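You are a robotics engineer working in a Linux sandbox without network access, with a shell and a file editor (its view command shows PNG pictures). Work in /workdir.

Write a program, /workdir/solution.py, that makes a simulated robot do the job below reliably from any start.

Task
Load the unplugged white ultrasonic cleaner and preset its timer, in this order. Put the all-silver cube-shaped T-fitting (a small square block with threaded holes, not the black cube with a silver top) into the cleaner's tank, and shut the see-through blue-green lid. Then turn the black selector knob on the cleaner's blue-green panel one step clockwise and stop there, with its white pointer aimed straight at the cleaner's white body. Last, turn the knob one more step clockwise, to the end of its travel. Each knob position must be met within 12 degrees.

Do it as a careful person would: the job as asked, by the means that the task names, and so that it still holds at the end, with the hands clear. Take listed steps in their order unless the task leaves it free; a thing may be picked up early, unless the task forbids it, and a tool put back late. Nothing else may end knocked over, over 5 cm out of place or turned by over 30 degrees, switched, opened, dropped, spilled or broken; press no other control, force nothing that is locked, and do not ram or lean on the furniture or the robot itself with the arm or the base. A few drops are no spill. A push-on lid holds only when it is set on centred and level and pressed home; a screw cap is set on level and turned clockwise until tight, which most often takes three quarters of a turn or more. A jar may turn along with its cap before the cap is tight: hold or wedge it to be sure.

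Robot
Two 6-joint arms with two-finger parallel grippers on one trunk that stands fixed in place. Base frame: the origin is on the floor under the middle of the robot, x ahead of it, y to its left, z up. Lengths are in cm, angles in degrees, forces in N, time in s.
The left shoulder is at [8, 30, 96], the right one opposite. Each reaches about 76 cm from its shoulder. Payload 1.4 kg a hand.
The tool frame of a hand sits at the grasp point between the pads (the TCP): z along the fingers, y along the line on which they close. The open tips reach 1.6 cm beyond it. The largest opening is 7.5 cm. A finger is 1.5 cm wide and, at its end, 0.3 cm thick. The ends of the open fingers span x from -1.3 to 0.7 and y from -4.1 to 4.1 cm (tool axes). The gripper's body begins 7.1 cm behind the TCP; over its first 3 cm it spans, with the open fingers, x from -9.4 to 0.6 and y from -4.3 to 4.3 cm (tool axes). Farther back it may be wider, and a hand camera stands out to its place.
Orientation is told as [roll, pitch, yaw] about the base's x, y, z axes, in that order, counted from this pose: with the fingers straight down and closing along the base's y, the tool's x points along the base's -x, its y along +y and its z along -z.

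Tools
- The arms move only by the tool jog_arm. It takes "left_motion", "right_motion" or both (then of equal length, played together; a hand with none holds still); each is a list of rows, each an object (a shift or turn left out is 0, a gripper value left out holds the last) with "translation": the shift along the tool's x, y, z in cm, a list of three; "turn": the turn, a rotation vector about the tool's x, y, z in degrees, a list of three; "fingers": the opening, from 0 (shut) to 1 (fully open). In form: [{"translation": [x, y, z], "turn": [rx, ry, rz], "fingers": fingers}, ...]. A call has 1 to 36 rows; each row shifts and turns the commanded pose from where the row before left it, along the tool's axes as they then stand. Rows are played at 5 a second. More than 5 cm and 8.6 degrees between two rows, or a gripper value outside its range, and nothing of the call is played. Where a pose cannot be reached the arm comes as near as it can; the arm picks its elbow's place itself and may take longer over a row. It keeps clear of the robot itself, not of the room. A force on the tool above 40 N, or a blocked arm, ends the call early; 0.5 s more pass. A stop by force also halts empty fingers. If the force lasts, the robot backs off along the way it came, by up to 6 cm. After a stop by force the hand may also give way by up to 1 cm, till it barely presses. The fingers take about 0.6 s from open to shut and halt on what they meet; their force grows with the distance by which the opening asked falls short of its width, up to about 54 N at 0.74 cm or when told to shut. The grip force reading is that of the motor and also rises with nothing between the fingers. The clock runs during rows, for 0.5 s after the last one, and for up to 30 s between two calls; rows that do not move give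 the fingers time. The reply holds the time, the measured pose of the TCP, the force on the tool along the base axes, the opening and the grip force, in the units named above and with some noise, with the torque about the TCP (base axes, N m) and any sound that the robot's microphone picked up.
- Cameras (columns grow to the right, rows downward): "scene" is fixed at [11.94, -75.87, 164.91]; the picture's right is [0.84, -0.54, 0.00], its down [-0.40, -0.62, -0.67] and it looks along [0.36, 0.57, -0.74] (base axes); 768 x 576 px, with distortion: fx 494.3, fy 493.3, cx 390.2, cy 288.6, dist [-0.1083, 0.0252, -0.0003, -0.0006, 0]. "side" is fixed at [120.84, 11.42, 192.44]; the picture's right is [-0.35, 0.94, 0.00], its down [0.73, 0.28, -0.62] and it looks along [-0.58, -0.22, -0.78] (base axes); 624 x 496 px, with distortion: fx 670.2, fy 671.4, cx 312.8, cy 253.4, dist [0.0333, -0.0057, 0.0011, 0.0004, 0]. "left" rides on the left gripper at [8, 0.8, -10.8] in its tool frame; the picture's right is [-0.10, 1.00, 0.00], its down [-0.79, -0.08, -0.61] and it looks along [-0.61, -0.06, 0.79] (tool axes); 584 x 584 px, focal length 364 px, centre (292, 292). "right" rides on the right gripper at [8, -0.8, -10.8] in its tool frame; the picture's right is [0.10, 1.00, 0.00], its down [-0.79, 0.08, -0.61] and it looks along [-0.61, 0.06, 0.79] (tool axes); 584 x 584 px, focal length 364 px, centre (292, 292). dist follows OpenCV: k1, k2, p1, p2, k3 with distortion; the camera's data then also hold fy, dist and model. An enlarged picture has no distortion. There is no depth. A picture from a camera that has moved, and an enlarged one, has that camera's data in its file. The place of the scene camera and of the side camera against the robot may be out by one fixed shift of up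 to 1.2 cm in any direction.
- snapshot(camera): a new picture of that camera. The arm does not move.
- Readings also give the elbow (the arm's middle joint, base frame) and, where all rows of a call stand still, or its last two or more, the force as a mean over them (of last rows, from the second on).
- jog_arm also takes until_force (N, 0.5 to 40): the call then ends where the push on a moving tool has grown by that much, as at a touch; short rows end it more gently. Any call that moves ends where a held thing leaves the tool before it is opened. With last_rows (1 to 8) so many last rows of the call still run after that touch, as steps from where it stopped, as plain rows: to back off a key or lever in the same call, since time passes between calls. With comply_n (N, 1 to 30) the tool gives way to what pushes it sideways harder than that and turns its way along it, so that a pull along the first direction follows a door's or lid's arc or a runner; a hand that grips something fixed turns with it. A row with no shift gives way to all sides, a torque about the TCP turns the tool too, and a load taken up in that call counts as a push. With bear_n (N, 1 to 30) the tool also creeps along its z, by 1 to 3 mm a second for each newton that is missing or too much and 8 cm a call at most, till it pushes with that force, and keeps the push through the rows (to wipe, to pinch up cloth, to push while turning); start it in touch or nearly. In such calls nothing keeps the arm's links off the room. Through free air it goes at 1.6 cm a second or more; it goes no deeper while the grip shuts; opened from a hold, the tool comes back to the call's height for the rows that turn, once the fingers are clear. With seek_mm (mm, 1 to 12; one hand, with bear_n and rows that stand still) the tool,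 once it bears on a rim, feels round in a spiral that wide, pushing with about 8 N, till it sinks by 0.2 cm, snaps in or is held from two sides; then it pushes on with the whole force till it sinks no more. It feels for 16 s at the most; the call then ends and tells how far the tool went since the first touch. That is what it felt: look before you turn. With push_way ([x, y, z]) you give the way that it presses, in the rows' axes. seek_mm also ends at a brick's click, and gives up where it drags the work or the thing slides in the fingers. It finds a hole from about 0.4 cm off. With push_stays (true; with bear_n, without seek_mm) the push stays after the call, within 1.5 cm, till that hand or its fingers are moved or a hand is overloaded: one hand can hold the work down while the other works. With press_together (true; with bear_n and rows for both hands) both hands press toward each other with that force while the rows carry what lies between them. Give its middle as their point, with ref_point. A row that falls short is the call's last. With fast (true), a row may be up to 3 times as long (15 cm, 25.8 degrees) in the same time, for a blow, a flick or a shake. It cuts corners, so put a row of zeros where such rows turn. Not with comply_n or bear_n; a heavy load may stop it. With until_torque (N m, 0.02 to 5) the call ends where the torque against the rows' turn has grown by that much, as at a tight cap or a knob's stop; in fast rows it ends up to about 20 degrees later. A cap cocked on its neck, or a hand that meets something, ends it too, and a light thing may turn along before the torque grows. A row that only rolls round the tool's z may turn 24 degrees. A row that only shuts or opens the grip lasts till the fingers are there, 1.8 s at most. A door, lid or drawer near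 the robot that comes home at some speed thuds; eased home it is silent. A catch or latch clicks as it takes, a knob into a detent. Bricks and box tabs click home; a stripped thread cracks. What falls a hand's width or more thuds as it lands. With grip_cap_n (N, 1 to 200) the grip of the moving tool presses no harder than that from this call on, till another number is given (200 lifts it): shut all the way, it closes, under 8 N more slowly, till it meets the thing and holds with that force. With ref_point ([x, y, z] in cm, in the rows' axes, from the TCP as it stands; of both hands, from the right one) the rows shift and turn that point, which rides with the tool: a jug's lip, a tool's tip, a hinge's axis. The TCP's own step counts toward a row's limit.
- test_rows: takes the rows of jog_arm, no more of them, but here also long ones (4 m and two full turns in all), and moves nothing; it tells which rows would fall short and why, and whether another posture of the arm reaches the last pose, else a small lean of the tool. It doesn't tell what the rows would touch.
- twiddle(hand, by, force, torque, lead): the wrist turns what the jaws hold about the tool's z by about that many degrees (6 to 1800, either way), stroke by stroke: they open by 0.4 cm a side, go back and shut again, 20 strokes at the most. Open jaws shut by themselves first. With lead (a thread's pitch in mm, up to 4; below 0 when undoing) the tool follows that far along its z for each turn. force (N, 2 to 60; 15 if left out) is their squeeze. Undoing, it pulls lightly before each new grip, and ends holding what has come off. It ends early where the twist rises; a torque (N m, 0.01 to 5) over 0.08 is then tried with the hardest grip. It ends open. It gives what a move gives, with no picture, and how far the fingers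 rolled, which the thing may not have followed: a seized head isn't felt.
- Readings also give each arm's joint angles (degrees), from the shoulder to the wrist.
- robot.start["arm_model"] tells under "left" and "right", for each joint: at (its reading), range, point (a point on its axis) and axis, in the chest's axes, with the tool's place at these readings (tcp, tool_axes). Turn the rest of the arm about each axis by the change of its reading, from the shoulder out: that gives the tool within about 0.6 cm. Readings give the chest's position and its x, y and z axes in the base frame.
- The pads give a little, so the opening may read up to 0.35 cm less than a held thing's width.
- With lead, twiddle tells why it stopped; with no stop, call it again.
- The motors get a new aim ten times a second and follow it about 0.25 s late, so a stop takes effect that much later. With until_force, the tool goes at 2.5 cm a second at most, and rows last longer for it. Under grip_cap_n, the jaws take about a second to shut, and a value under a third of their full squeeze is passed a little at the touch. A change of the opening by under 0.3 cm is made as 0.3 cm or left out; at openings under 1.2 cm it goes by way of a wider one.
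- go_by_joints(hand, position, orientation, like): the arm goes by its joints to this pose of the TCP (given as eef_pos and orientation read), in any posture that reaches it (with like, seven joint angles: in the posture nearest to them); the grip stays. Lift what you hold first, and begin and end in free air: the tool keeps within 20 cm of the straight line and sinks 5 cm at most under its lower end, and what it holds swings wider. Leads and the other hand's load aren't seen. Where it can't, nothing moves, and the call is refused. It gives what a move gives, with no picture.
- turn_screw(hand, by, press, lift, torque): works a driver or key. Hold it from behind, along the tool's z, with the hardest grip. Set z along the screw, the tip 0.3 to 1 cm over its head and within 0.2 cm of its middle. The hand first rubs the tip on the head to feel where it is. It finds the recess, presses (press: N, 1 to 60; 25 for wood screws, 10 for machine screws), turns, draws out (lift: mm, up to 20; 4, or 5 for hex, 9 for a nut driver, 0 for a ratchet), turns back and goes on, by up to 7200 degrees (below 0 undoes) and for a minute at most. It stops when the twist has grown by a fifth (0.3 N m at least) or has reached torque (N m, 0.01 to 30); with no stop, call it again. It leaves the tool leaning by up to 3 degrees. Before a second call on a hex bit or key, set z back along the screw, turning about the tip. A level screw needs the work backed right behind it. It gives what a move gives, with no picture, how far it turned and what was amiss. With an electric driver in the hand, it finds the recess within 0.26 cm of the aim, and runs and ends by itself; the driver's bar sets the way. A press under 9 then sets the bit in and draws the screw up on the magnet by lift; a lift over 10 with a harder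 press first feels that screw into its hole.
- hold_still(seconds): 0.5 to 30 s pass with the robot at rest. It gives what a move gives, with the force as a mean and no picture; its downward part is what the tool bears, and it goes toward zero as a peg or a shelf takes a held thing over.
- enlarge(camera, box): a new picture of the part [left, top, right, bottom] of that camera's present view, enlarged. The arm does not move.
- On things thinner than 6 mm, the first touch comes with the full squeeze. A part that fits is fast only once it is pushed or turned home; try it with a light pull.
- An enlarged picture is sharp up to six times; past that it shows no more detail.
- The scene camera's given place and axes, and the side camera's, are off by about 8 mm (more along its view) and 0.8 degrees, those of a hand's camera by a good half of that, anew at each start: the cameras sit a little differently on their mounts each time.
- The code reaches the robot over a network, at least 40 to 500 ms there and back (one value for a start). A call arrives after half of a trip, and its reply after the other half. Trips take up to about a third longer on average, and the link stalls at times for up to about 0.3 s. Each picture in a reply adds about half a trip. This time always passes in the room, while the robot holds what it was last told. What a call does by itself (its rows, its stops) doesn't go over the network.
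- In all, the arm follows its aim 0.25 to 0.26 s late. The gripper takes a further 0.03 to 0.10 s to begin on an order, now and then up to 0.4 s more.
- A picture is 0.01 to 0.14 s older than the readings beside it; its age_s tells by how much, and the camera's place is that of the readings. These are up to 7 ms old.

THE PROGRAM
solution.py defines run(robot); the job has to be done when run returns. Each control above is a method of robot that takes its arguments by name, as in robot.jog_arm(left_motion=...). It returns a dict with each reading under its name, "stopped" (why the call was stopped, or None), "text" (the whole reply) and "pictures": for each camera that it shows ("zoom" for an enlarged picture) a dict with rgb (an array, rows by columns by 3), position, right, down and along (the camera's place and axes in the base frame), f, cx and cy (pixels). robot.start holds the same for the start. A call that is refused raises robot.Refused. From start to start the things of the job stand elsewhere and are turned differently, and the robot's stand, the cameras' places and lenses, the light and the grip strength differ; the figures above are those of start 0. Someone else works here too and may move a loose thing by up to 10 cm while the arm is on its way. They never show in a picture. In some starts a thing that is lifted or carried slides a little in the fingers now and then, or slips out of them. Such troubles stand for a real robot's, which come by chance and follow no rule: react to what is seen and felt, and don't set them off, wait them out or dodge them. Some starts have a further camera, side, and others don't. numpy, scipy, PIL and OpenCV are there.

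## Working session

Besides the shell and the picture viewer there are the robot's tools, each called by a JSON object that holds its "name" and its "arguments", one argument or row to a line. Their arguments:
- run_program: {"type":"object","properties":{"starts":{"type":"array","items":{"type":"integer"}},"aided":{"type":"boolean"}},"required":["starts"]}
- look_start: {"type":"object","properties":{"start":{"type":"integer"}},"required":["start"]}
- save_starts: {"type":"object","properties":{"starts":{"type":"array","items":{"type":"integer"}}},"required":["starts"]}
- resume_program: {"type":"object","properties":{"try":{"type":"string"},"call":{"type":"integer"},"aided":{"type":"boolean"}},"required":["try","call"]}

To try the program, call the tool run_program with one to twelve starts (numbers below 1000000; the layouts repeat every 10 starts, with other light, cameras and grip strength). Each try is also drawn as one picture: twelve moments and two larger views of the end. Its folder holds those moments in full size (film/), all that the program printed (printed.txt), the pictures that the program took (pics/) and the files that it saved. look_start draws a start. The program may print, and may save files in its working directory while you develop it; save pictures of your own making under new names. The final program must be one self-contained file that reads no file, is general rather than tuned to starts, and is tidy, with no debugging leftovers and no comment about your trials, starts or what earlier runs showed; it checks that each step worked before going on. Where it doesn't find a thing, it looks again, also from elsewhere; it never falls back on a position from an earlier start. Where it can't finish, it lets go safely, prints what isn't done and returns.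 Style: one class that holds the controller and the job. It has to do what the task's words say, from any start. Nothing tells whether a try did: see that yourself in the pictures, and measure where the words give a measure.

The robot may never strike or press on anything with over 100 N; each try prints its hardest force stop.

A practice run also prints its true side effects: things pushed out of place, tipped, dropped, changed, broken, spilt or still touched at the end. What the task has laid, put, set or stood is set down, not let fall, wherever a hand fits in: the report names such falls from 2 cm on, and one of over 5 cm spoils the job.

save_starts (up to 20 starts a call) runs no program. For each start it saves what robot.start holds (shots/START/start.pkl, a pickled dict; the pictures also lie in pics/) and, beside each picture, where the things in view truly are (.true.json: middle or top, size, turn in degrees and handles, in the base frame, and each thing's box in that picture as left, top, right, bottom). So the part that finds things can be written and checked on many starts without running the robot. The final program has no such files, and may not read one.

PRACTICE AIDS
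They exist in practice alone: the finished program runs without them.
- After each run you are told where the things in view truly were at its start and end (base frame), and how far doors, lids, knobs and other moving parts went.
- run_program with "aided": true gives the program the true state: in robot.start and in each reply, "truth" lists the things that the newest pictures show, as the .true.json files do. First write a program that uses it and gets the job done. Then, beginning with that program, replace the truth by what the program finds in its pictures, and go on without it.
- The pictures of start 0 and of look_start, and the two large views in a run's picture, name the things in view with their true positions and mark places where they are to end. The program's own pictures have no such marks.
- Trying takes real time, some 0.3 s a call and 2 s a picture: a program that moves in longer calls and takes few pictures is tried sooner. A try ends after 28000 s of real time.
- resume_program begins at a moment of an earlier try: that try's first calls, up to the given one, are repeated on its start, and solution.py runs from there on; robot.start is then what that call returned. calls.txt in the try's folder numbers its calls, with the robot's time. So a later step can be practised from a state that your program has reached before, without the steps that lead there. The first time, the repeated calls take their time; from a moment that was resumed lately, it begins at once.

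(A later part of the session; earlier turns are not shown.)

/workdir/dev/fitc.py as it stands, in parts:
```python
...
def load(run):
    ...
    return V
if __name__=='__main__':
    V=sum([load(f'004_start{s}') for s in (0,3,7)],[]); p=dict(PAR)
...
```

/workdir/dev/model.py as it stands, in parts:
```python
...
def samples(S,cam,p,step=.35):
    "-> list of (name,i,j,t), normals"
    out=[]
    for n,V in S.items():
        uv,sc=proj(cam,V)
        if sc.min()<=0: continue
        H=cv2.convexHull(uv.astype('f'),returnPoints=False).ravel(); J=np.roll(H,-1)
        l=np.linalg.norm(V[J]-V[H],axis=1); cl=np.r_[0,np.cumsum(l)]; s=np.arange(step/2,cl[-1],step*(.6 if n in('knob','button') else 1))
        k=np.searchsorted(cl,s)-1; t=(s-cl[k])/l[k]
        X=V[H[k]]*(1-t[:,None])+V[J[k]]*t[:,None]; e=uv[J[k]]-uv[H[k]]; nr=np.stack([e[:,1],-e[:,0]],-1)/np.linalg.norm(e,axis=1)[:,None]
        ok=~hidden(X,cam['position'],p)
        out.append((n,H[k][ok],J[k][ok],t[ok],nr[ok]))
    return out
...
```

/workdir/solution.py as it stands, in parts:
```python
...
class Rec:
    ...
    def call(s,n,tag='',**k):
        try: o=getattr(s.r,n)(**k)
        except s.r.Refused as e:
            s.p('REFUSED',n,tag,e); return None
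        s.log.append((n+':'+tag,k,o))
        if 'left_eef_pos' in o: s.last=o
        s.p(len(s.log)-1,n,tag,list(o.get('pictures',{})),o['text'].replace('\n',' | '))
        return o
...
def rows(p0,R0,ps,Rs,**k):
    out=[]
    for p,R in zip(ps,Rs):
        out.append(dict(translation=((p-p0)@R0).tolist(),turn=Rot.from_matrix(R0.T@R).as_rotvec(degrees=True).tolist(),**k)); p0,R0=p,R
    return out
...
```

```bash
mkdir -p /workdir/src; cd /workdir; cat > src/a_geometry.py <<'E'
"""Put the silver T-fitting into the ultrasonic cleaner, shut the lid and preset the timer.

Lengths are in cm and angles in degrees. A pose is a 4 x 4 matrix; the helpers also take
stacks of poses. The cleaner's shape is known, so every picture of it both locates it and
calibrates the camera and the arm that took the picture.
"""
import cv2
import numpy as np
from numpy.linalg import inv, norm
from scipy.optimize import least_squares
from scipy.spatial.transform import Rotation

HANDS = ("left", "right")


# ---------------------------------------------------------------- poses

def shift(x=0.0, y=0.0, z=0.0):
    offset = np.stack(np.broadcast_arrays(x, y, z), -1)
    pose = np.tile(np.eye(4), offset.shape[:-1] + (1, 1))
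    pose[..., :3, 3] = offset
    return pose


def turn(axis, angle):
    i, j = {"x": (1, 2), "y": (2, 0), "z": (0, 1)}[axis]
    angle = np.radians(angle)
    pose = np.tile(np.eye(4), angle.shape + (1, 1))
    pose[..., i, i] = pose[..., j, j] = np.cos(angle)
    pose[..., j, i], pose[..., i, j] = np.sin(angle), -np.sin(angle)
    return pose


def to_pose(vector):
    """The pose for a shift followed by a rotation vector."""
    pose = np.eye(4)
    pose[:3, :3] = Rotation.from_rotvec(vector[3:], degrees=True).as_matrix()
    pose[:3, 3] = vector[:3]
    return pose


def to_vector(pose):
    rotation = Rotation.from_matrix(pose[..., :3, :3]).as_rotvec(degrees=True)
    return np.concatenate([pose[..., :3, 3], rotation], -1)


def carry(pose, points):
    """Points [n, 3] of the pose's own frame, told in the outer frame."""
    return points @ np.swapaxes(pose[..., :3, :3], -1, -2) + pose[..., None, :3, 3]


def grid(*axes):
    return np.stack(np.meshgrid(*axes, indexing="ij"), -1).reshape(-1, len(axes)).astype(float)


def span(first, last, step):
    return np.linspace(first, last, int(round(abs(last - first) / step)) + 1)


# ---------------------------------------------------------------- the arms

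ARM_BASE = {"left": np.array([6.0, 30.0, 96.0]), "right": np.array([6.0, -30.0, 96.0])}
SIDE = {"left": 1, "right": -1}
SHOULDER_OFFSET = 2.0
LINKS = np.array([26.4, 25.23, 7.4])
STRAIGHT_ELBOW = 13.77
WRIST_TO_TCP = np.array([4.4, 0.0, 16.65])
JOINT_LOW = np.array([-140, -88, STRAIGHT_ELBOW + 8, -88, -80, -118])
JOINT_HIGH = np.array([140, 118, 175, 88, 80, 118])
FINGERS_DOWN = np.diag([-1.0, 1.0, -1.0, 1.0])
FULL_GAP = 7.5
# Sections of a finger: the tool's z, the x of its slanted edge, its thickness.
FINGER = np.array([[-7.4, -9.0, 2.5], [-5.3, -7.4, 2.5], [-1.3, -3.3, 0.8], [1.6, -0.7, 0.3]])
FINGER_FRONT = 0.6


def arm_frames(hand, joints):
    """The poses of the elbow, the forearm's end, the wrist and the tool."""
    swing, lift, bend, pitch, yaw, roll = np.moveaxis(joints, -1, 0)
    shoulder = shift(*ARM_BASE[hand]) @ turn("z", swing) @ shift(SHOULDER_OFFSET) @ turn("y", lift)
    elbow = shoulder @ shift(z=LINKS[0]) @ turn("y", bend - STRAIGHT_ELBOW)
    forearm = elbow @ shift(z=LINKS[1]) @ turn("y", pitch + STRAIGHT_ELBOW - 180)
    wrist = forearm @ shift(z=-LINKS[2])
    tool = wrist @ turn("x", yaw) @ turn("z", roll) @ FINGERS_DOWN @ shift(*WRIST_TO_TCP)
    return elbow, forearm, wrist, tool


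def tool_pose(hand, joints):
    return arm_frames(hand, joints)[3]


def solve_joints(hand, pose):
    """The joint angles for a tool pose; out of reach, the elbow comes out straight."""
    wrist = pose[..., :3, 3] - pose[..., :3, :3] @ WRIST_TO_TCP - ARM_BASE[hand]
    swing = np.arctan2(wrist[..., 1], wrist[..., 0])
    rest = turn("z", -np.degrees(swing)) @ pose @ FINGERS_DOWN
    slope = np.arctan2(rest[..., 0, 2], rest[..., 2, 2]) + np.pi
    yaw = np.arcsin(np.clip(-rest[..., 1, 2], -1, 1))
    roll = np.arctan2(rest[..., 1, 0], rest[..., 1, 1])
    upper, lower, last = LINKS
    out = np.hypot(wrist[..., 0], wrist[..., 1]) - SHOULDER_OFFSET - last * np.sin(slope)
    up = wrist[..., 2] - last * np.cos(slope)
    bend = np.arccos(np.clip((out**2 + up**2 - upper**2 - lower**2) / (2 * upper * lower), -1, 1))
    lift = np.arctan2(out, up) - np.arctan2(lower * np.sin(bend), upper + lower * np.cos(bend))
    bend = bend + np.radians(STRAIGHT_ELBOW)
    return np.degrees(np.stack([swing, lift, bend, slope - lift - bend, yaw, roll], -1))


def joint_margin(joints):
    return np.minimum(joints - JOINT_LOW, JOINT_HIGH - joints).min(-1)


def attitudes(headings, pitches, rolls):
    """Tool orientations and their angles. Pitch leans the tool about its closing line."""
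    angles = grid(headings, pitches, rolls)
    heading, pitch, roll = angles.T
    return turn("z", heading) @ turn("x", roll) @ turn("y", -pitch) @ FINGERS_DOWN, angles


def finger_points(gap):
    z, across, outer, side = grid(np.linspace(-7.4, 1.6, 10), [0, 0.5, 1], [0, 1], [-1, 1]).T
    edge, thickness = (np.interp(z, FINGER[:, 0], FINGER[:, i]) for i in (1, 2))
    x = FINGER_FRONT + across * (edge - FINGER_FRONT)
    return np.stack([x, side * (gap / 2 + outer * thickness), z], -1)


def arm_spheres(hand, joints):
    """Centres and radii of spheres that cover forearm, wrist, gripper body and camera."""
    elbow, _, wrist, tool = arm_frames(hand, joints)
    camera = [8.6, 0.8 * SIDE[hand], -11.6]
    parts = [(tool, grid(span(-8, -0.8, 2.4), span(-3.3, 3.3, 2.2), [-7.7]), 1.6),
             (tool, grid([-4.4], [0], span(-17, -10, 2.3)), 3.6),
             (tool, np.linspace(camera, [-2, 0, -14], 8), 0.9),
             (tool, np.array([camera]), 2.0),
             (wrist, grid([0, 4.5], [0], [0]), 4.0),
             (elbow, grid([0], [0], span(7, LINKS[1], 4.5)), 4.5)]
    centres = np.concatenate([carry(pose, points) for pose, points, _ in parts], -2)
    return centres, np.concatenate([np.full(len(points), r) for _, points, r in parts])


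# ---------------------------------------------------------------- the cleaner and the fitting
# The cleaner's frame stands on the table under the tank's middle, with y toward the hinge.

TABLE_HEIGHT = 76.0
BODY_HALF, BODY_TOP = (9.2, 6.6), 10.65
TANK_HALF, TANK_FLOOR = (7.3, 4.75), 4.3
PANEL_HALF_WIDTH, PANEL_FRONT, PANEL_TOP = 7.96, -11.17, 5.03
KNOB, KNOB_RADIUS, KNOB_TOP = (-4.0, -9.05), 1.15, 6.7
BUTTON, BUTTON_RADIUS, BUTTON_TOP = (1.8, -9.2), 0.88, 5.3
HINGE = (0.0, 6.8, 11.1)
LID_HALF_WIDTH, LID_LENGTH, LID_OPEN = 8.57, 12.83, 105.0
HANDLE_HALF_WIDTH, HANDLE_REACH, HANDLE_HEIGHT, HANDLE_RADIUS = 2.4, 11.2, 2.85, 0.45
KNOB_STEPS = (0.0, 50.0)  # the pointer's angle, clockwise from straight at the body
FITTING_WIDTH, FITTING_HEIGHT = 2.4, 2.0


def lid_frame(angle):
    """The lid's frame: at the hinge, with the lid along -y and its handle toward z."""
    return shift(*HINGE) @ turn("x", -np.asarray(angle))


def prism_distance(points, centre, half, corner, low, high):
    """The signed distance to an upright prism over a rounded rectangle."""
    x = abs(points[..., 0] - centre[0]) - half[0] + corner
    y = abs(points[..., 1] - centre[1]) - half[1] + corner
    flat = np.hypot(x.clip(0), y.clip(0)) + np.maximum(x, y).clip(None, 0) - corner
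    tall = np.maximum(low - points[..., 2], points[..., 2] - high)
    return np.hypot(flat.clip(0), tall.clip(0)) + np.maximum(flat, tall).clip(None, 0)


def housing_distance(points):
    body = prism_distance(points, (0, 0), BODY_HALF, 2.1, 0, BODY_TOP)
    taper = 0.09 * (BODY_TOP - points[..., 2]).clip(0)
    return np.maximum(body, -prism_distance(points, (0, 0), TANK_HALF, 2.8, -9, 99) - taper)


def panel_distance(points):
    return prism_distance(points, (0, PANEL_FRONT + 2.7), (PANEL_HALF_WIDTH, 2.7), 0.5, 0, PANEL_TOP)


def knob_distance(points):
    return prism_distance(points, KNOB, [KNOB_RADIUS] * 2, KNOB_RADIUS, 0, KNOB_TOP)


def button_distance(points):
    return prism_distance(points, BUTTON, [BUTTON_RADIUS] * 2, BUTTON_RADIUS, 0, BUTTON_TOP)


def lid_distance(points, angle):
    points = carry(inv(lid_frame(angle)), points)
    plate = prism_distance(points, (0, -LID_LENGTH / 2), (LID_HALF_WIDTH, LID_LENGTH / 2), 0, -0.2, 0.2)
    handle = prism_distance(points, (0, -HANDLE_REACH), (HANDLE_HALF_WIDTH + HANDLE_RADIUS, HANDLE_RADIUS),
                            HANDLE_RADIUS, 0, HANDLE_HEIGHT + HANDLE_RADIUS)
    return np.minimum(plate, handle)


E
cat > dev/plan0.py <<'E'
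exec(open('src/a_geometry.py').read())
import time
np.set_printoptions(suppress=True,precision=1,linewidth=160)
LAY=[((64.2,-38),(57.7,-6.8),-41),((60.7,-34.5),(55.6,5.5),18),((60.7,-34.5),(48.1,-4.5),-57),((64.2,-31),(59.4,8),-180),((64.2,-31),(48,4.5),-136),((60.7,-34.5),(45.3,-3.6),-133),((64.2,-31),(59.5,13.8),-34),((60.7,-34.5),(53.2,-1.1),-111),((67.8,-27.4),(59.4,10.9),-49),((60.7,-34.5),(50.6,1.9),-118)]
def room(h,q,C,gap,lid,knob=False):
    Ci=inv(C); f=carry(Ci@tool_pose(h,q),finger_points(gap)); c,r=arm_spheres(h,q); c=carry(Ci,c)
    d=lambda P:np.minimum(np.minimum(housing_distance(P),lid_distance(P,lid)),button_distance(P))
    return np.minimum(d(f).min(-1),(np.minimum(np.minimum(d(c),knob_distance(c)),np.minimum(panel_distance(c),c[...,2]-2.6))-r).min(-1))
def best(h,P,A,C,gap,lid,cost,cap=1.5):
    q=solve_joints(h,P); ok=joint_margin(q).min(1)>3
    if not ok.any(): return None
    r=room(h,q[ok],C,gap,lid).min(1); i=(np.minimum(r,cap)-cost[ok]).argmax(); return f'{h[0]} {A[ok][i]} {r[i]:.1f}'
if __name__=='__main__':
  for n,(t,c,y) in enumerate(LAY):
    C=shift(*c,76)@turn('z',y)@shift(y=2.2); t0=time.time()
    print(n,'pick',end=' ')
    for hd in (53,-127,-37):
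        R,A=attitudes([hd],span(-20,45,5),span(-30,30,2.5)); P=shift(*t,np.array([77,80]))@R[:,None]@shift(.3,0,-.8)
        print(best('right',P,A,C,4,105,abs(A[:,2])*.05+abs(A[:,1]-15)*.005),end=' | ')
    R,A=attitudes(span(-180,165,15),span(-10,40,10),span(-30,30,10)); S=grid([-4,-2,0,2,4],[-1.5,0,1.5]); 
    P=(C@shift(S[:,0],S[:,1],5.8))[:,None,None]@shift(z=np.array([0,4,8]))@(turn('z',-y)@R@shift(.3,0,-.8))[None,:,None]; P=P.reshape(-1,3,4,4); A=np.c_[np.tile(A,(len(S),1)),np.repeat(S,len(A),0)]
    print('\n  place',[best(h,P,A,C,3.2,105,abs(A[:,2])*.01+abs(A[:,1]-15)*.005) for h in HANDS])
    R,A=attitudes(span(-180,175,5),span(-40,55,5),span(-15,15,5)); P=C@shift(*KNOB,6.1)@turn('z',np.array([25,0,-25])-y)@R[:,None]@shift(.3,0,-.8)
    print('  knob cone',[best(h,P,A,C,3.2,0,abs(A[:,2])*.04+abs(A[:,1])*.005,1) for h in HANDS],end=' ')
    P=C@shift(*KNOB,6.1)@turn('z',-y)@R[:,None]@turn('z',np.array([25,0,-25]))@shift(.3,0,-.8)
    print('roll',[best(h,P,A,C,3.2,0,abs(P[...,2,1]).max(1)*57*.04+abs(A[:,1])*.005,1) for h in HANDS],round(time.time()-t0,1))
E
python3 dev/plan0.py
```

```text
0 pick r [53. 35. -5.] 1.5 | r [-127.   -20.     2.5] 2.0 | r [-37.  30.   0.] 2.7 | 
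  place ['l [  0.  40. -20.   2.   0.] 0.2', 'r [ 45.   30.  -10.    0.    1.5] 0.7']
  knob cone ['l [-10.  50.   5.] 0.0', 'r [50. 50.  0.] 0.8'] roll ['l [15. 50.  0.] 0.5', 'r [50. 45.  0.] 1.0'] 1.9
1 pick r [53. 20.  0.] 5.0 | r [-127.  -15.    0.] 3.0 | r [-37.  20.   0.] 5.0 | 
  place ['l [15. 20.  0. -2.  0.] 0.7', 'r [15. 40.  0.  0.  0.] 0.3']
  knob cone ['l [-5. 35.  0.] -1.0', 'r [75. 55.  0.] 0.4'] roll ['l [-25.  30.   0.] -0.9', 'r [-65.  -5.  15.] 0.6'] 1.3
2 pick r [53. 20.  0.] 5.0 | r [-127.  -15.    0.] 3.0 | r [-37.  20.   0.] 5.0 | 
  place ['l [ 30.  20. -10.   0.   0.] 1.0', 'r [30. 20.  0.  0.  0.] 1.2']
  knob cone ['l [-140.  -10.    5.] 0.5', 'r [35. 50.  0.] 0.8'] roll ['l [-140.  -10.    0.] 0.6', 'r [35. 45.  0.] 1.0'] 3.2
3 pick r [53. 35.  0.] 1.5 | None | r [-37.  30.   0.] 2.7 | 
  place ['l [-90.   30.   20.   -2.    1.5] 0.8', 'r [15.  40.  10.   2.  -1.5] -0.3']
  knob cone ['l [-50.  55.   0.] 0.2', None] roll ['l [-75.  55.   0.] 0.8', None] 0.7
4 pick r [53. 35.  0.] 1.5 | None | r [-37.  30.   0.] 2.7 | 
  place ['l [-45.  20.   0.   0.   0.] 1.3', 'r [-45.  20.  10.   0.   0.] 1.0']
  knob cone ['l [-45.  50.   0.] 0.8', 'r [ 5. 55.  0.] -0.5'] roll ['l [-45.  45.   0.] 1.0', 'r [-15.  55.   0.] 0.5'] 2.5
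5 pick r [53. 20.  0.] 5.0 | r [-127.  -15.    0.] 3.0 | r [-37.  20.   0.] 5.0 | 
  place ['l [-45.  20.   0.   0.   0.] 1.2', 'r [-45.  20.   0.   0.   0.] 1.2']
  knob cone ['l [-45.  50.   0.] 0.8', 'r [135. -10.  -5.] 0.7'] roll ['l [-45.  45.   0.] 1.0', 'r [135. -10.   0.] 0.7'] 3.2
6 pick r [53. 35.  0.] 1.5 | None | r [-37.  30.   0.] 2.7 | 
  place ['l [-30.   20.   10.   -2.    1.5] 0.6', None]
  knob cone ['l [-115.  -10.    5.] 0.5', 'r [55. 50.  0.] 0.8'] roll ['l [-120.  -10.    0.] 0.6', 'r [55. 45.  0.] 1.0'] 1.2
7 pick r [53. 20.  0.] 5.0 | r [-127.  -15.    0.] 3.0 | r [-37.  20.   0.] 5.0 | 
  place ['l [-15.  30.   0.   0.   0.] 0.5', 'r [-15.   30.    0.    2.    1.5] 0.8']
  knob cone ['l [-20.  50.   0.] 0.8', 'r [-10.  50.   0.] 0.6'] roll ['l [-20.  45.   0.] 1.0', 'r [-20.  45.   0.] 1.0'] 1.8
8 pick r [53.  35.  -7.5] 1.5 | None | r [-37.   35.    2.5] 1.4 | 
  place ['l [-45.  30.   0.   0.   0.] 0.4', 'r [ 90.   40.  -30.    2.   -1.5] -0.8']
  knob cone ['l [35. 50.  0.] 0.7', 'r [40. 50.  0.] 0.8'] roll ['l [40. 45.  0.] 1.0', 'r [40. 45.  0.] 1.0'] 1.3
9 pick r [53. 20.  0.] 5.0 | r [-127.  -15.    0.] 3.0 | r [-37.  20.   0.] 5.0 | 
  place ['l [-30.   30.    0.    0.    1.5] 1.2', 'r [-30.  20.  10.   0.   0.] 1.0']
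  knob cone ['l [-30.  50.   0.] 0.8', 'r [ 0. 55.  0.] 0.4'] roll ['l [-30.  45.   0.] 1.0', 'r [-20.  45.   0.] 0.9'] 2.2
```

```bash
cd /workdir; sed -i 's/STRAIGHT_ELBOW + 8,/STRAIGHT_ELBOW + 17,/' src/a_geometry.py; cat > src/b_vision.py <<'E'
# ---------------------------------------------------------------- pictures

# Colour weights under which a part is brighter than what lies around it.
WHITE, TEAL, YELLOW = (0.3, 0, 0.7), (-2, 1, 1), (0.8, 0, -0.8)
BLACK, STEEL = (0, -1, -0.5), (-0.2, -0.2, -0.2)


def stated_pose(picture):
    pose = np.eye(4)
    pose[:3] = np.transpose([picture[key] for key in ("right", "down", "along", "position")])
    return to_pose(to_vector(pose))


def project(picture, camera, points):
    """The pixels of points, for a camera pose told in the points' frame."""
    local = (points - camera[:3, 3]) @ camera[:3, :3]
    flat = local[..., :2] / local[..., 2:].clip(0.1)
    k1, k2 = picture.get("dist", (0, 0))[:2]
    r2 = (flat**2).sum(-1, keepdims=True).clip(0, 2)
    focal = np.array([picture["f"], picture.get("fy", picture["f"])])
    return flat * (1 + k1 * r2 + k2 * r2**2) * focal + [picture["cx"], picture["cy"]]


def in_frame(picture, pixels, border=2):
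    size = np.array(picture["rgb"].shape[1::-1])
    return ((pixels > border) & (pixels < size - border)).all(-1)


def blur(image, sigma):
    return cv2.GaussianBlur(image.astype(np.float32), (0, 0), sigma)


def sample(image, pixels):
    """The image's values at a two-dimensional array of pixels."""
    return cv2.remap(image, (pixels - 0.5).astype(np.float32), None, cv2.INTER_LINEAR,
                     borderMode=cv2.BORDER_REPLICATE)


def peaks(values, radius, count):
    """The indices of the highest local maxima."""
    top = values >= cv2.dilate(values, np.ones((2 * radius + 1,) * 2))
    return np.argwhere(top)[np.argsort(-values[top])[:count]]


def edge_strength(image, pixels, normals, colours, width):
    """From -1 to 1: how clearly the colour steps at pixels [m, n, 2] along n normals."""
    step = sample(image, pixels - width * normals) - sample(image, pixels + width * normals)
    step = norm(step, axis=-1) if colours is None else (step * colours).sum(-1)
    return step / (abs(step) + 20)


def unit_normals(directions):
    return directions[:, ::-1] * [1, -1] / norm(directions, axis=1, keepdims=True).clip(1e-9)


def visible(picture, pixels):
    seen = in_frame(picture, pixels)
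    return seen & (sample(picture["mask"], pixels) == 0) if "mask" in picture else seen


def align(picture, camera, outline, reaches, spread):
    """Move the camera till a model's outline lies on the picture's edges.

    Gives the camera's pose, the covariance of that pose and the share of the outline that fits.
    """
    image, step = blur(picture["rgb"], 0.7), np.zeros(6)
    offsets = np.linspace(-1, 1, 41)
    for reach in reaches:
        points, normals, colours = outline(camera @ to_pose(step))
        pixels = project(picture, camera @ to_pose(step), points)
        strength = edge_strength(image, pixels + reach * offsets[:, None, None] * normals,
                                 normals, colours, max(0.7, reach / 10))
        strength *= 1 - 0.3 * offsets[:, None]**2
        offset = offsets[strength.argmax(0)]
        edges = pixels + reach * offset[:, None] * normals
        seen = visible(picture, edges[None])[0]
        weights = (strength.max(0) - 0.1).clip(0) * seen * (abs(offset) < 1)

        def misfit(step):
            gaps = ((project(picture, camera @ to_pose(step), points) - edges) * normals).sum(1)
            return np.concatenate([weights * gaps, 0.1 * step / spread])

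        fit = least_squares(misfit, step, loss="cauchy", f_scale=0.1 * reach, max_nfev=10)
        step = fit.x
    fitting = abs(fit.fun[:-6]) < weights
    covariance = inv(fit.jac.T @ fit.jac + np.diag(0.1 / spread**2))
    return camera @ to_pose(step), covariance, fitting.sum() / max(seen.sum(), len(seen) / 4)


# ---------------------------------------------------------------- seeing the fingers

def finger_edges(hand, gap):
    """Points on the open gripper's outline as its own camera sees it, and their directions."""
    finger = [((0.55, 0.3, 1.58), (0.62, 0.78, -1.27), 12), ((0.62, 0.95, -1.58), (0.6, 2.52, -5.32), 20),
              ((0.35, 0, 1.52), (-0.62, 0, 1.52), 6), ((-0.87, -0.02, 1.32), (-4.91, 0.23, -3.08), 20)]
    rack = [((0.62, -1.3, -6.09), (0.62, -3, -6.09), 14), ((0.62, -3.5, -6.34), (0.62, -3.5, -7.25), 6)]
    lines = [(np.linspace(*edge) + [0, gap / 2, 0]) * [1, side, 1]
             for side, edges in ((SIDE[hand], finger + rack), (-SIDE[hand], finger)) for edge in edges]
    lines.append(np.linspace((-0.81, -0.3 * SIDE[hand], -6.62), (-0.81, -2.4 * SIDE[hand], -6.62), 14))
    return np.vstack(lines), np.vstack([np.gradient(line, axis=0) for line in lines])


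def fit_mount(picture, mount, hand, gap):
    """The hand camera's true pose in the tool frame, and the share of the outline that fits."""
    points, directions = finger_edges(hand, gap)
    normals = unit_normals(project(picture, mount, points + directions) - project(picture, mount, points))
    offsets = grid(span(-1.5, 1.5, 0.1), span(-1.1, 1.1, 0.1), span(-1.5, 1.5, 0.1))
    pixels = project(picture, mount, points - offsets[:, None])
    best = edge_strength(blur(picture["rgb"], 1.5), pixels, normals, None, 2).sum(1).argmax()
    mount, _, share = align(picture, shift(*offsets[best]) @ mount, lambda _: (points, normals, None),
                            (5, 3, 2), np.repeat([0.3, 0.1], 3))
    return mount, share


def gripper_mask(picture, mount, gap, holding):
    """Where a hand camera sees its own gripper and what that holds."""
    fingers = finger_points(gap)
    parts = [fingers[fingers[:, 1] > 0], fingers[fingers[:, 1] < 0], grid([0.6, -9], [-5, 5], [-6.1, -12])]
    if holding:
        parts.append(grid([-1.9, 1.3], [-1.3, 1.3], [-0.8, 2.4]))
    mask = np.zeros(picture["rgb"].shape[:2], np.uint8)
    for part in parts:
        cv2.fillConvexPoly(mask, cv2.convexHull(project(picture, mount, part).astype(np.int32)), 255)
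    return cv2.dilate(mask, np.ones((7, 7)))


# ---------------------------------------------------------------- seeing the cleaner

def rings(centre, half, heights, power=2.0, count=48):
    """Points on a superellipse at each of the heights."""
    angle, z = grid(np.arange(count) * 2 * np.pi / count, heights).T
    unit = np.stack([np.cos(angle), np.sin(angle)], -1)
    return np.column_stack([centre + half * unit / norm(unit, power, axis=1, keepdims=True), z])


def rounded(corners, radius):
    """Points of balls round the corners."""
    ways = grid(*[[-1, 0, 1]] * 3)
    return (corners[:, None] + radius * ways / norm(ways, axis=1, keepdims=True).clip(1)).reshape(-1, 3)


def housing_parts():
    """The convex parts of the cleaner without its lid, each with its colour."""
    body = np.vstack([rings((0, 0), BODY_HALF, (0.8, 10.3), 8.4), rings((0, 0), (8.97, 6.38), [BODY_TOP], 8.4)])
    panel = rounded(grid([0.54 - PANEL_HALF_WIDTH, PANEL_HALF_WIDTH - 0.54], [PANEL_FRONT + 0.54, -6],
                         [1.0, PANEL_TOP - 0.52]), 0.54)
    hinges = [rings(HINGE[1:], 0.42, (x - 1.2, x + 1.2), count=12)[:, [2, 0, 1]] for x in (-5, 5)]
    return [(body, WHITE), (panel, TEAL), (hinges[0], TEAL), (hinges[1], TEAL),
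            (rings((0, 0), (7.73, 5.18), [10.5], 4.85), STEEL),
            (rings(KNOB, KNOB_RADIUS, (PANEL_TOP, KNOB_TOP)), BLACK),
            (rings(BUTTON, BUTTON_RADIUS, (5.1, BUTTON_TOP)), YELLOW)]


def lid_parts(angle):
    plate = grid([-LID_HALF_WIDTH, LID_HALF_WIDTH], [-0.3, -LID_LENGTH], [-0.17, 0.17])
    bar = rounded(grid([-2.2, 2.2], [-HANDLE_REACH], [HANDLE_HEIGHT]), HANDLE_RADIUS)
    return [(carry(lid_frame(angle), part), TEAL) for part in (plate, bar)]


def hidden_by_cleaner(points, eye):
    ways = (eye - points) / norm(eye - points, axis=1, keepdims=True)
    x, y, z = (points + span(0.15, 14, 0.25)[:, None, None] * ways).T
    body = ((x / (BODY_HALF[0] - 0.15))**8 + (y / (BODY_HALF[1] - 0.15))**8 < 1) & (z < BODY_TOP - 0.25)
    panel = (abs(x) < PANEL_HALF_WIDTH - 0.2) & (y > PANEL_FRONT + 0.2) & (y < 0) & (z < PANEL_TOP - 0.2)
    knob = (np.hypot(x - KNOB[0], y - KNOB[1]) < KNOB_RADIUS - 0.1) & (z < KNOB_TOP - 0.1)
    return (body | panel | knob).any(1)


def cleaner_outline(picture, camera, parts, spacing=0.3):
    """The unhidden points on the parts' silhouettes, with their outward normals and colours."""
    found = []
    for corners, colour in parts:
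        pixels = project(picture, camera, corners)
        hull = cv2.convexHull(pixels.astype(np.float32), returnPoints=False).ravel()
        hull = np.append(hull, hull[0])
        run = np.append(0, np.cumsum(norm(np.diff(corners[hull], axis=0), axis=1)))
        at = np.arange(spacing / 2, run[-1], spacing)
        points = np.stack([np.interp(at, run, values) for values in corners[hull].T], -1)
        normals = unit_normals(np.diff(pixels[hull], axis=0))[np.searchsorted(run, at) - 1]
        found.append((points, normals, np.tile(colour, (len(at), 1))))
    points, normals, colours = map(np.vstack, zip(*found))
    keep = ~hidden_by_cleaner(points, camera[:3, 3])
    return points[keep], normals[keep], colours[keep]


def fit_cleaner(picture, camera, parts, slack=4.0):
    """Fit the camera's pose in the cleaner's frame, from a guess that aims up to slack beside it."""
    points, normals, colours = cleaner_outline(picture, camera, parts, 0.6)
    scale = picture["f"] / norm(camera[:3, 3] - [0, 0, BODY_TOP / 2])
    offsets = grid(*[span(-slack, slack, 0.2) * scale] * 2)
    pixels = project(picture, camera, points) + offsets[:, None]
    strength = edge_strength(blur(picture["rgb"], 2.5), pixels, normals, colours, 4) * visible(picture, pixels)
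    right, down = np.degrees(offsets[strength.sum(1).argmax()] / picture["f"])
    return align(picture, camera @ to_pose([0, 0, 0, down, -right, 0]),
                 lambda pose: cleaner_outline(picture, pose, parts), (14, 10, 7, 5, 3, 2),
                 np.repeat([0.5, 1.5], 3))


def search_cleaner(picture, camera, table):
    """The likeliest places (x, y, heading) of the cleaner in a whole picture."""
    xs, ys = span(15, 100, 1), span(-60, 60, 1)
    tops = grid(xs, ys, [table + BODY_TOP - 2]).reshape(len(xs), len(ys), 3)
    pixels = project(picture, camera, tops)
    red, _, blue = np.moveaxis(sample(blur(picture["rgb"], 1), pixels), -1, 0)
    white = (2.5 * np.minimum(red, blue) - 1.5 * np.maximum(red, blue)).clip(0, 110) * visible(picture, pixels)
    parts, found = housing_parts(), []
    offsets = grid(span(-6, 6, 0.75), span(-6, 6, 0.75), [0])
    for i, j in peaks(blur(white, 4) - 0.5 * blur(white, 10), 5, 6):
        scale = picture["f"] / norm(tops[i, j] - camera[:3, 3])
        image = blur(picture["rgb"], 0.45 * scale)
        for heading in range(-180, 180, 12):
            frame = shift(xs[i], ys[j], table) @ turn("z", heading)
            local = inv(frame) @ camera
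            points, normals, colours = cleaner_outline(picture, local, parts, 1.0)
            pixels = project(picture, local, points + offsets[:, None])
            score = (edge_strength(image, pixels, normals, colours, 0.7 * scale) * visible(picture, pixels)).mean(1)
            found.append((score.max(), (*carry(frame, offsets)[score.argmax(), :2], heading)))
    return [place for _, place in sorted(found, reverse=True)[:5]]


def read_lid(picture, camera):
    """The lid's angle, and how strongly its edges show there."""
    image, angles, scores = blur(picture["rgb"], 1.2), span(0, LID_OPEN, 1), []
    for angle in angles:
        points, normals, colours = cleaner_outline(picture, camera, lid_parts(angle))
        pixels = project(picture, camera, points)[None]
        scores.append((edge_strength(image, pixels, normals, colours, 2) * visible(picture, pixels)).mean())
    return angles[np.argmax(scores)], max(scores)


E
cat > dev/t_search.py <<'E'
exec(open('src/a_geometry.py').read()+open('src/b_vision.py').read())
import pickle,json,glob,time,sys
np.set_printoptions(suppress=True,precision=1,linewidth=160)
for s in map(int,sys.argv[1:]):
    d=pickle.load(open(f'shots/{s}/start.pkl','rb')); T={}
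    for f in glob.glob(f'shots/{s}/pics/*.true.json'):
        for t in json.load(open(f))['things']: T.setdefault(t['name'],t)
    c=T['ultrasonic cleaner']; C=shift(*c['centre'][:2],76)@turn('z',c['yaw'])@shift(y=2.2); print(s,end=' ')
    for cam in ('scene','side'):
        if cam not in d['pictures']: continue
        p=d['pictures'][cam]; t0=time.time(); P=search_cleaner(p,stated_pose(p),76); t1=time.time()
        E=[np.hypot(x-C[0,3],y-C[1,3])<3 and abs((h-c['yaw']+180)%360-180)<13 for x,y,h in P]
        print(cam,''.join('+' if e else '-' for e in E),f'{t1-t0:.1f}s',end=' ')
    for h in HANDS:
        j=np.array(d[h+'_joint angles']); q=np.array([-SIDE[h]*j[0],j[1],j[3],j[4],SIDE[h]*(j[5]-90),SIDE[h]*j[6]]); p=d['pictures'][h]; m0=inv(tool_pose(h,q))@stated_pose(p)
        m,sh=fit_mount(p,m0,h,7.49); print(f'{sh:.2f}',end=' ')
    print()
E
python3 dev/t_search.py $(seq 0 19)
```

```text
0 scene ++--- 2.1s side ++--- 2.2s 0.93 0.93 
1 scene ++--- 1.9s side ++--- 2.0s 0.91 0.93 
2 scene +---- 1.7s side ++--- 1.7s 0.91 0.86 
3 scene ++-+- 1.7s side +-+-- 1.7s 0.83 0.91 
4 scene ++--- 1.7s side ++--- 1.6s 0.77 0.92 
5 scene +---+ 1.7s side +--+- 1.7s 0.93 0.70 
6 scene +-+-- 1.6s side ----- 2.1s 0.93 0.95 
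7 scene ++--- 2.1s side +-+-- 2.2s 0.91 0.90 
8 scene +-+-- 2.2s side +-+-- 2.2s 0.94 0.89 
9 scene +--+- 2.4s side --+-- 2.2s 0.74 0.91 
10 scene ++--- 1.8s side ++--- 1.7s 0.93 0.88 
11 scene ++++- 1.9s side ++--- 1.8s 0.89 0.89 
12 scene ++--- 2.0s side ++--- 1.7s 0.87 0.95 
13 scene +--+- 2.1s side +---- 1.9s 0.92 0.93 
14 scene ++--- 2.2s side ++--- 2.1s 0.93 0.91 
15 scene +-+-- 2.2s side ++--- 2.1s 0.93 0.91 
16 scene +-+-- 2.2s side ++--- 1.9s 0.93 0.89 
17 scene ---+- 2.2s side ++--- 1.8s 0.73 0.93 
18 scene +---+ 2.2s side ++--- 2.3s 0.88 0.95 
19 scene ++--- 2.1s side ++--- 1.9s 0.91 0.87 
```

```bash
cd /workdir; python3 - <<'E'
s=open('src/b_vision.py').read()
s=s.replace("camera @ to_pose(step)","to_pose(step) @ camera")
open('src/b_vision.py','w').write(s)
E
cat > src/c_fitting.py <<'E'
E
cat > src/d_control.py <<'E'
# ---------------------------------------------------------------- the controller and the job

# The estimated state: joint offsets, the fixed cameras' errors, the cleaner's x, y, z and
# heading, and the fitting's x and y.
SLOT = {"left": slice(0, 6), "right": slice(6, 12), "scene": slice(12, 18), "side": slice(18, 24),
        "cleaner": slice(24, 28), "fitting": slice(28, 30)}
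JOINT_ERROR = [0.7, 0.5, 0.7, 1.0, 1.5, 2.5]
CAMERA_ERROR = [0.9, 0.9, 1.3, 0.6, 0.6, 0.6]
CLUTTER_HEIGHT = 2.6
PARKED = {hand: np.array([15.0 * SIDE[hand], -35, 125, 30, 0, 0]) for hand in HANDS}


class CleanerJob:
    """Raises RuntimeError from within a step when that step has to be begun anew."""

    def __init__(self, robot):
        self.robot = robot
        self.reading = robot.start
        self.fixed_cameras = [name for name in ("scene", "side") if name in robot.start["pictures"]]
        self.state = np.zeros(30)
        self.state[SLOT["cleaner"]] = [np.inf, 0, TABLE_HEIGHT, 0]
        self.state[SLOT["cleaner"]][0] = 500
        self.covariance = np.diag(np.square(JOINT_ERROR * 2 + CAMERA_ERROR * 2 + [5, 5, 0.5, 15, 5, 5]))
        self.mount = {}
        self.lid = LID_OPEN
        self.holder = None

    # ------------------------------------------------------------ the estimate

    def read_joints(self, hand):
        swing, lift, _, bend, pitch, yaw, roll = self.reading[f"{hand}_joint angles"]
        return np.array([-SIDE[hand] * swing, lift, bend, pitch, SIDE[hand] * (yaw - 90), SIDE[hand] * roll])

    def joints(self, hand):
        return self.read_joints(hand) + self.state[SLOT[hand]]

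    def tool(self, hand):
        return tool_pose(hand, self.joints(hand))

    def gap(self, hand):
        return self.reading[f"{hand}_finger_gap"]

    def cleaner(self, state=None):
        x, y, z, heading = (self.state if state is None else state)[SLOT["cleaner"]]
        return shift(x, y, z) @ turn("z", heading)

    def table(self):
        return self.state[SLOT["cleaner"]][2]

    def camera(self, picture, state=None):
        """The true pose of the camera that took a picture."""
        name = picture["camera"]
        error = (self.state if state is None else state)[SLOT[name]]
        if name in HANDS:
            return tool_pose(name, picture["joints"] + error) @ self.mount[name]
        return stated_pose(picture) @ to_pose(error)

    def loosen(self, name, spread):
        """Trust a part of the state less."""
        self.covariance[SLOT[name], SLOT[name]] += np.diag(np.square(spread))

    def learn(self, misfit, noise):
        """A Kalman update by a measurement; one that is too unlikely is turned down."""
        state = self.state
        for _ in range(3):
            error = misfit(state)
            slope = np.transpose([misfit(state + nudge) - error for nudge in 1e-3 * np.eye(len(state))]) / 1e-3
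            error += slope @ (self.state - state)
            weight = inv(slope @ self.covariance @ slope.T + noise)
            gain = self.covariance @ slope.T @ weight
            state = self.state - gain @ error
        self.note("learn", error, error @ weight @ error)  # DEV
        if error @ weight @ error > 40:
            return False
        self.state, self.covariance = state, self.covariance - gain @ slope @ self.covariance
        return True

    # ------------------------------------------------------------ moving

    def jog(self, hand, rows, **options):
        for first in range(0, len(rows), 36):
            self.reading = self.robot.jog_arm(**{f"{hand}_motion": rows[first:first + 36]}, **options)
            if self.reading["stopped"]:
                raise RuntimeError(f"the {hand} arm was stopped ({self.reading['stopped']})")

    def set_gap(self, hand, gap, **options):
        self.jog(hand, [{"fingers": min(gap / FULL_GAP, 1.0)}] * 2, **options)

    def follow(self, hand, waypoints, speed=15.0, **options):
        """Go through waypoints of joint angles, at most at that speed in cm/s, easing in and out."""
        corners = np.vstack([self.joints(hand), waypoints]) - self.state[SLOT[hand]]
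        dense = np.linspace(corners[:-1], corners[1:], 12, axis=1).reshape(-1, 6)
        poses = tool_pose(hand, dense)
        steps = to_vector(inv(poses[:-1]) @ poses[1:])
        rows = np.maximum(norm(steps[:, :3], axis=1) / speed * 5, norm(steps[:, 3:], axis=1) / min(speed, 8))
        clock = np.append(0, np.cumsum(rows + 1e-6))
        pace = np.ones(int(clock[-1]) + 2)
        pace[[0, -1]] = 0.5
        ticks = clock[-1] * np.append(0, np.cumsum(pace)) / pace.sum()
        poses = tool_pose(hand, np.transpose([np.interp(ticks, clock, angles) for angles in dense.T]))
        self.loosen(hand, (0.01 * np.ptp(dense, axis=0)).clip(0.02, 0.12))
        self.jog(hand, [{"translation": step[:3], "turn": step[3:]}
                        for step in to_vector(inv(poses[:-1]) @ poses[1:]).tolist()], **options)

    def slide(self, hand, goal, speed=6.0):
        """Move the tool straight to a pose nearby."""
        start = self.tool(hand)
        way = to_vector(inv(start) @ goal)
        poses = np.array([start @ to_pose(share * way) for share in span(0.25, 1, 0.25)])
        self.follow(hand, solve_joints(hand, poses), speed)

    def settle(self, hand, goal, within=0.12):
        """Slide to a pose and make up for what the soft joints leave undone."""
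        self.slide(hand, goal)
        for _ in range(5):
            error = to_vector(inv(self.tool(hand)) @ goal)
            self.note("settle", error)  # DEV
            if norm(error[:3]) < within:
                break
            self.jog(hand, [{"translation": (0.8 * error[:3]).clip(-0.6, 0.6).tolist(),
                             "turn": (0.3 * error[3:]).clip(-1, 1).tolist()}])

    def reachable(self, hand, joints):
        return np.minimum(joint_margin(joints), joint_margin(joints - self.state[SLOT[hand]])) > 3

    def clearance(self, hand, joints, gap, lid):
        """The least distance of the arm from what it must not touch, for each set of joint angles."""
        def distance(points):
            rigid = np.minimum(housing_distance(points), button_distance(points))
            return rigid if lid is None else np.minimum(rigid, lid_distance(points, lid))

        local = inv(self.cleaner())
        fingers = carry(local @ tool_pose(hand, joints), finger_points(gap))
        centres, radii = arm_spheres(hand, joints)
        centres = carry(local, centres)
        low = np.minimum(np.minimum(panel_distance(centres), knob_distance(centres)),
                         centres[..., 2] - CLUTTER_HEIGHT)
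        return np.minimum(distance(fingers).min(-1), (np.minimum(distance(centres), low) - radii).min(-1))

    def travel(self, hand, goal):
        """Go through free air to the joint angles, raising the arm as far as the way asks for."""
        start, routes = self.joints(hand), []
        for first, last in grid(span(0, 40, 8), span(0, 40, 8)):
            corners = np.array([start, start - [0, first, 0, 0, 0, 0], goal - [0, last, 0, 0, 0, 0], goal])
            path = np.vstack([np.linspace(a, b, n) for a, b, n in zip(corners, corners[1:], (8, 40, 8))])
            room = np.minimum(self.clearance(hand, path, self.gap(hand), self.lid),
                              tool_pose(hand, path)[:, 2, 3] - self.table() - KNOB_TOP)
            lack = min(room[0], room[-1], 3.5) - room.min()
            routes.append((200 * lack + 10 * (3.5 - room[8:-8]).clip(0).mean() + first + last, lack, corners[1:]))
        _, lack, corners = min(routes, key=lambda route: route[0])
        self.note("travel", hand, lack, corners)  # DEV
        self.follow(hand, corners)

    def park(self, hand):
        if abs(self.joints(hand) - PARKED[hand]).max() > 8:
            self.travel(hand, PARKED[hand])

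    def choose(self, hand, poses, cost, gap, lid, enough):
        """The best of many sequences of poses [n, m, 4, 4]: its score, clearance and index."""
        joints = solve_joints(hand, poses)
        able = np.flatnonzero(self.reachable(hand, joints).all(1))
        best = (-np.inf, -np.inf, 0)
        for batch in np.array_split(able[np.argsort(cost[able])], len(able) // 150 + 1):
            if len(batch) == 0 or enough - cost[batch[0]] <= best[0]:
                break
            room = self.clearance(hand, joints[batch], gap, lid).min(1)
            best = max(best, *zip(np.minimum(room, enough) - cost[batch], room, batch))
        return best

    # ------------------------------------------------------------ looking

    def photo(self, name, target=None, radius=None):
        """A new picture, enlarged to that radius round a point if one is given."""
        def tagged(picture):
            picture = dict(picture, camera=name)
            if name in HANDS:
                picture["joints"] = self.read_joints(name)
                picture["mask"] = gripper_mask(picture, self.mount[name], self.gap(name), self.holder == name)
            return picture

        if target is None:
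            return tagged(self.robot.snapshot(camera=name)["pictures"][name])
        whole = tagged(self.robot.start["pictures"][name])
        camera, size = self.camera(whole), np.array(whole["rgb"].shape[1::-1])
        half = np.clip(radius * whole["f"] / norm(target - camera[:3, 3]), size[1] / 12, size[1] / 2)
        middle = project(whole, camera, target).clip(half, size - half)
        box = np.concatenate([middle - half, middle + half]).astype(int).tolist()
        return tagged(self.robot.enlarge(camera=name, box=box)["pictures"]["zoom"])

    def calibrate_mount(self, hand):
        """Find where the hand's camera truly sits, from the fingers in its pictures."""
        tool = shift(*self.reading[f"{hand}_eef_pos"])
        for axis, angle in zip("zyx", self.reading[f"{hand}_orientation"][::-1]):
            tool = tool @ turn(axis, angle)
        picture = self.robot.snapshot(camera=hand)["pictures"][hand]
        mount, share = fit_mount(picture, inv(tool @ FINGERS_DOWN) @ stated_pose(picture), hand, self.gap(hand))
        self.note("mount", hand, to_vector(mount), share)  # DEV
        return mount, share

    def aim_camera(self, hand, target, distance, heading):
        """Bring the hand's camera to look at a point, with the hand turned about so from the arm."""
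        bearing = np.degrees(np.arctan2(*(target - ARM_BASE[hand])[1::-1]))
        turns, angles = attitudes(bearing + span(-90, 90, 15), span(-20, 60, 10), span(-45, 45, 15))
        distances = distance + span(0, 12, 4)
        seen = carry(self.mount[hand], np.outer(distances, [0, -0.33, 0.94]))
        poses = (shift(*target) @ turns[:, None] @ shift(*-seen.T)).reshape(-1, 1, 4, 4)
        cost = np.add.outer(abs(angles - [bearing + heading, 5, 0]) @ [0.01, 0.02, 0.02], 0.05 * distances)
        _, room, index = self.choose(hand, poses, cost.ravel(), self.gap(hand), self.lid, 4)
        if room < 2.5:
            raise RuntimeError(f"the {hand} hand finds no place to look from")
        self.travel(hand, solve_joints(hand, poses[index, 0]))

    def measure_cleaner(self, picture, guess=None):
        """Fit the cleaner in a picture and learn from it; tells whether that went well."""
        parts = housing_parts() + (lid_parts(self.lid) if self.lid in (0, LID_OPEN) else [])
        guess = inv(self.cleaner()) @ self.camera(picture) if guess is None else guess
        camera, covariance, share = fit_cleaner(picture, guess, parts)
        self.keep("cleaner", picture, camera=camera, lid=self.lid, share=share)  # DEV
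        noise = 4 * covariance + np.diag(np.repeat([0.06, 0.2], 3)**2)
        noise[:3, :3] += np.outer(camera[:3, 3], camera[:3, 3]) * 0.005**2
        return share > 0.55 and self.learn(
            lambda state: to_vector(inv(self.cleaner(state)) @ self.camera(picture, state) @ inv(camera)), noise)

    def spot_cleaner(self, name):
        """Search one camera's whole view for the cleaner."""
        picture = self.photo(name)
        camera = self.camera(picture)
        fits = [fit_cleaner(picture, inv(shift(x, y, self.table()) @ turn("z", heading)) @ camera, housing_parts(), 1)
                for x, y, heading in search_cleaner(picture, camera, self.table())]
        local, _, share = max(fits, key=lambda fit: fit[2])
        self.note("spot", name, [round(fit[2], 2) for fit in fits])  # DEV
        if share < 0.6:
            return False
        frame = camera @ inv(local)
        self.state[SLOT["cleaner"]][[0, 1, 3]] = *frame[:2, 3], np.degrees(np.arctan2(frame[1, 0], frame[0, 0]))
        self.loosen("cleaner", [5, 5, 0, 15])
        return self.measure_cleaner(self.photo(name, self.cleaner_middle(), 17))

    def cleaner_middle(self):
        return (self.cleaner() @ [0, -1, 9, 1])[:3]

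    def find_cleaner(self):
        if not any(self.spot_cleaner(name) for name in self.fixed_cameras):
            raise RuntimeError("the cleaner was not found")

    def survey(self, hand):
        """Calibrate an arm by looking at the cleaner in several postures."""
        for heading in (-45, 45, 0):
            self.aim_camera(hand, self.cleaner_middle(), 30, heading)
            self.measure_cleaner(self.photo(hand))

E
cat > src/e_job.py <<'E'
E
cat > dev/hooks.py <<'E'
import pickle, time, traceback
np.set_printoptions(suppress=True, precision=2, linewidth=200)
class Spy:
    def __init__(s, robot):
        s.r = robot; s.start = robot.start; s.Refused = robot.Refused; s.n = 0; s.f = open('log.txt', 'w'); s.T = {}; s.see(robot.start)
    def see(s, o):
        for t in o.get('truth') or []:
            if t['name'].startswith(('tee', 'cleaner', 'ultra')):
                k = [t.get(a) for a in ('centre', 'yaw', 'tilt', 'now')]
                if k != [s.T.get(t['name'], {}).get(a) for a in ('centre', 'yaw', 'tilt', 'now')]: print('   TRUTH', t['name'], k, file=s.f)
                s.T[t['name']] = t
    def __getattr__(s, name):
        def call(**k):
            o = getattr(s.r, name)(**k); s.n += 1
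            h = 'left' if 'left_motion' in k else 'right'
            ex = {a: (len(b) if 'motion' in a else b) for a, b in k.items()}
            print(f'#{s.n}', name, ex, *([o['t'], o[h + '_eef_pos'], 'F', o[h + '_wrist_force'], 'M', o[h + '_moment'], 'gap', o[h + '_finger_gap'], o[h + '_grasp_force'], o['stopped'],
                  [l for l in o['text'].split('\n') if not l.startswith(('left_', 'right_', 'chest', 't:')) and 'joints allow' not in l]] if 't' in o else []), file=s.f, flush=True)
            s.see(o); return o
        return call
KEPT = []
def _note(self, *a): print('  ', *[str(np.round(x, 2) if isinstance(x, float) else x).replace('\n', '') for x in a], file=self.robot.f, flush=True)
def _keep(self, kind, picture, **k):
    KEPT.append(dict(kind=kind, n=self.robot.n, picture=picture, pose=self.camera(picture), state=self.state.copy(), truth=dict(self.robot.T), **k))
    self.note('keep', len(KEPT) - 1, kind, picture['camera'], {a: np.round(b, 2).tolist() for a, b in k.items() if np.size(b) < 7})
CleanerJob.note = _note; CleanerJob.keep = _keep
_run = run
def run(robot):
    spy = Spy(robot)
    try: _run(spy)
    except Exception: traceback.print_exc(file=spy.f); print(traceback.format_exc())
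    finally: spy.f.flush(); pickle.dump(KEPT, open('kept.pkl', 'wb'))
E
cat > dev/exp1.py <<'E'

def run(robot):
    j=CleanerJob(robot)
    for h in HANDS:
        j.mount[h]=j.calibrate_mount(h)[0]; j.follow(h,[j.joints(h)-[0,25,0,0,0,0],PARKED[h]]); j.calibrate_mount(h)
    j.find_cleaner(); j.note(j.state)
    for c in j.fixed_cameras: j.measure_cleaner(j.photo(c,j.cleaner_middle(),17))
    h='right'; j.survey(h); j.note(j.state)
    t=np.array(robot.T['tee fitting']['centre'])
    for hd in (-40,0,40):
        j.aim_camera(h,t,24,hd); j.keep('tee',j.photo(h,t,8))
        for c in j.fixed_cameras: j.keep('hand',j.photo(c,carry(j.tool(h),np.array([[0,0,-7.]]))[0],13),q=j.joints(h))
    j.set_gap(h,0)
    C=j.cleaner(); R,A=attitudes(span(-180,165,15),span(-10,50,10),span(-30,30,10))
    angs=np.array([122,105,95,85,75,60]); pts=(C@lid_frame(angs)@[-5.8,-11,.2,1])[:,:3]; pts=np.vstack([pts[0]+[0,0,7],pts])
    P=shift(*pts.T)@R[:,None]@shift(z=-1.6)
    ok=j.reachable(h,solve_joints(h,P)).all(1); P=P[ok]; A=A[ok]
    s,room,i=j.choose(h,P[:,:2],abs(A[:,1:]).sum(1)*.005,0,105,1.5); j.note('lid',room,A[i])
    j.travel(h,solve_joints(h,P[i,0]))
    for p in P[i,1:]:
        j.slide(h,p,3); j.photo('scene')
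    j.slide(h,shift(z=5)@j.tool(h)); j.photo('scene')
E
cat src/[a-e]_*.py dev/exp1.py dev/hooks.py > solution.py
```

```text
(no output)
```

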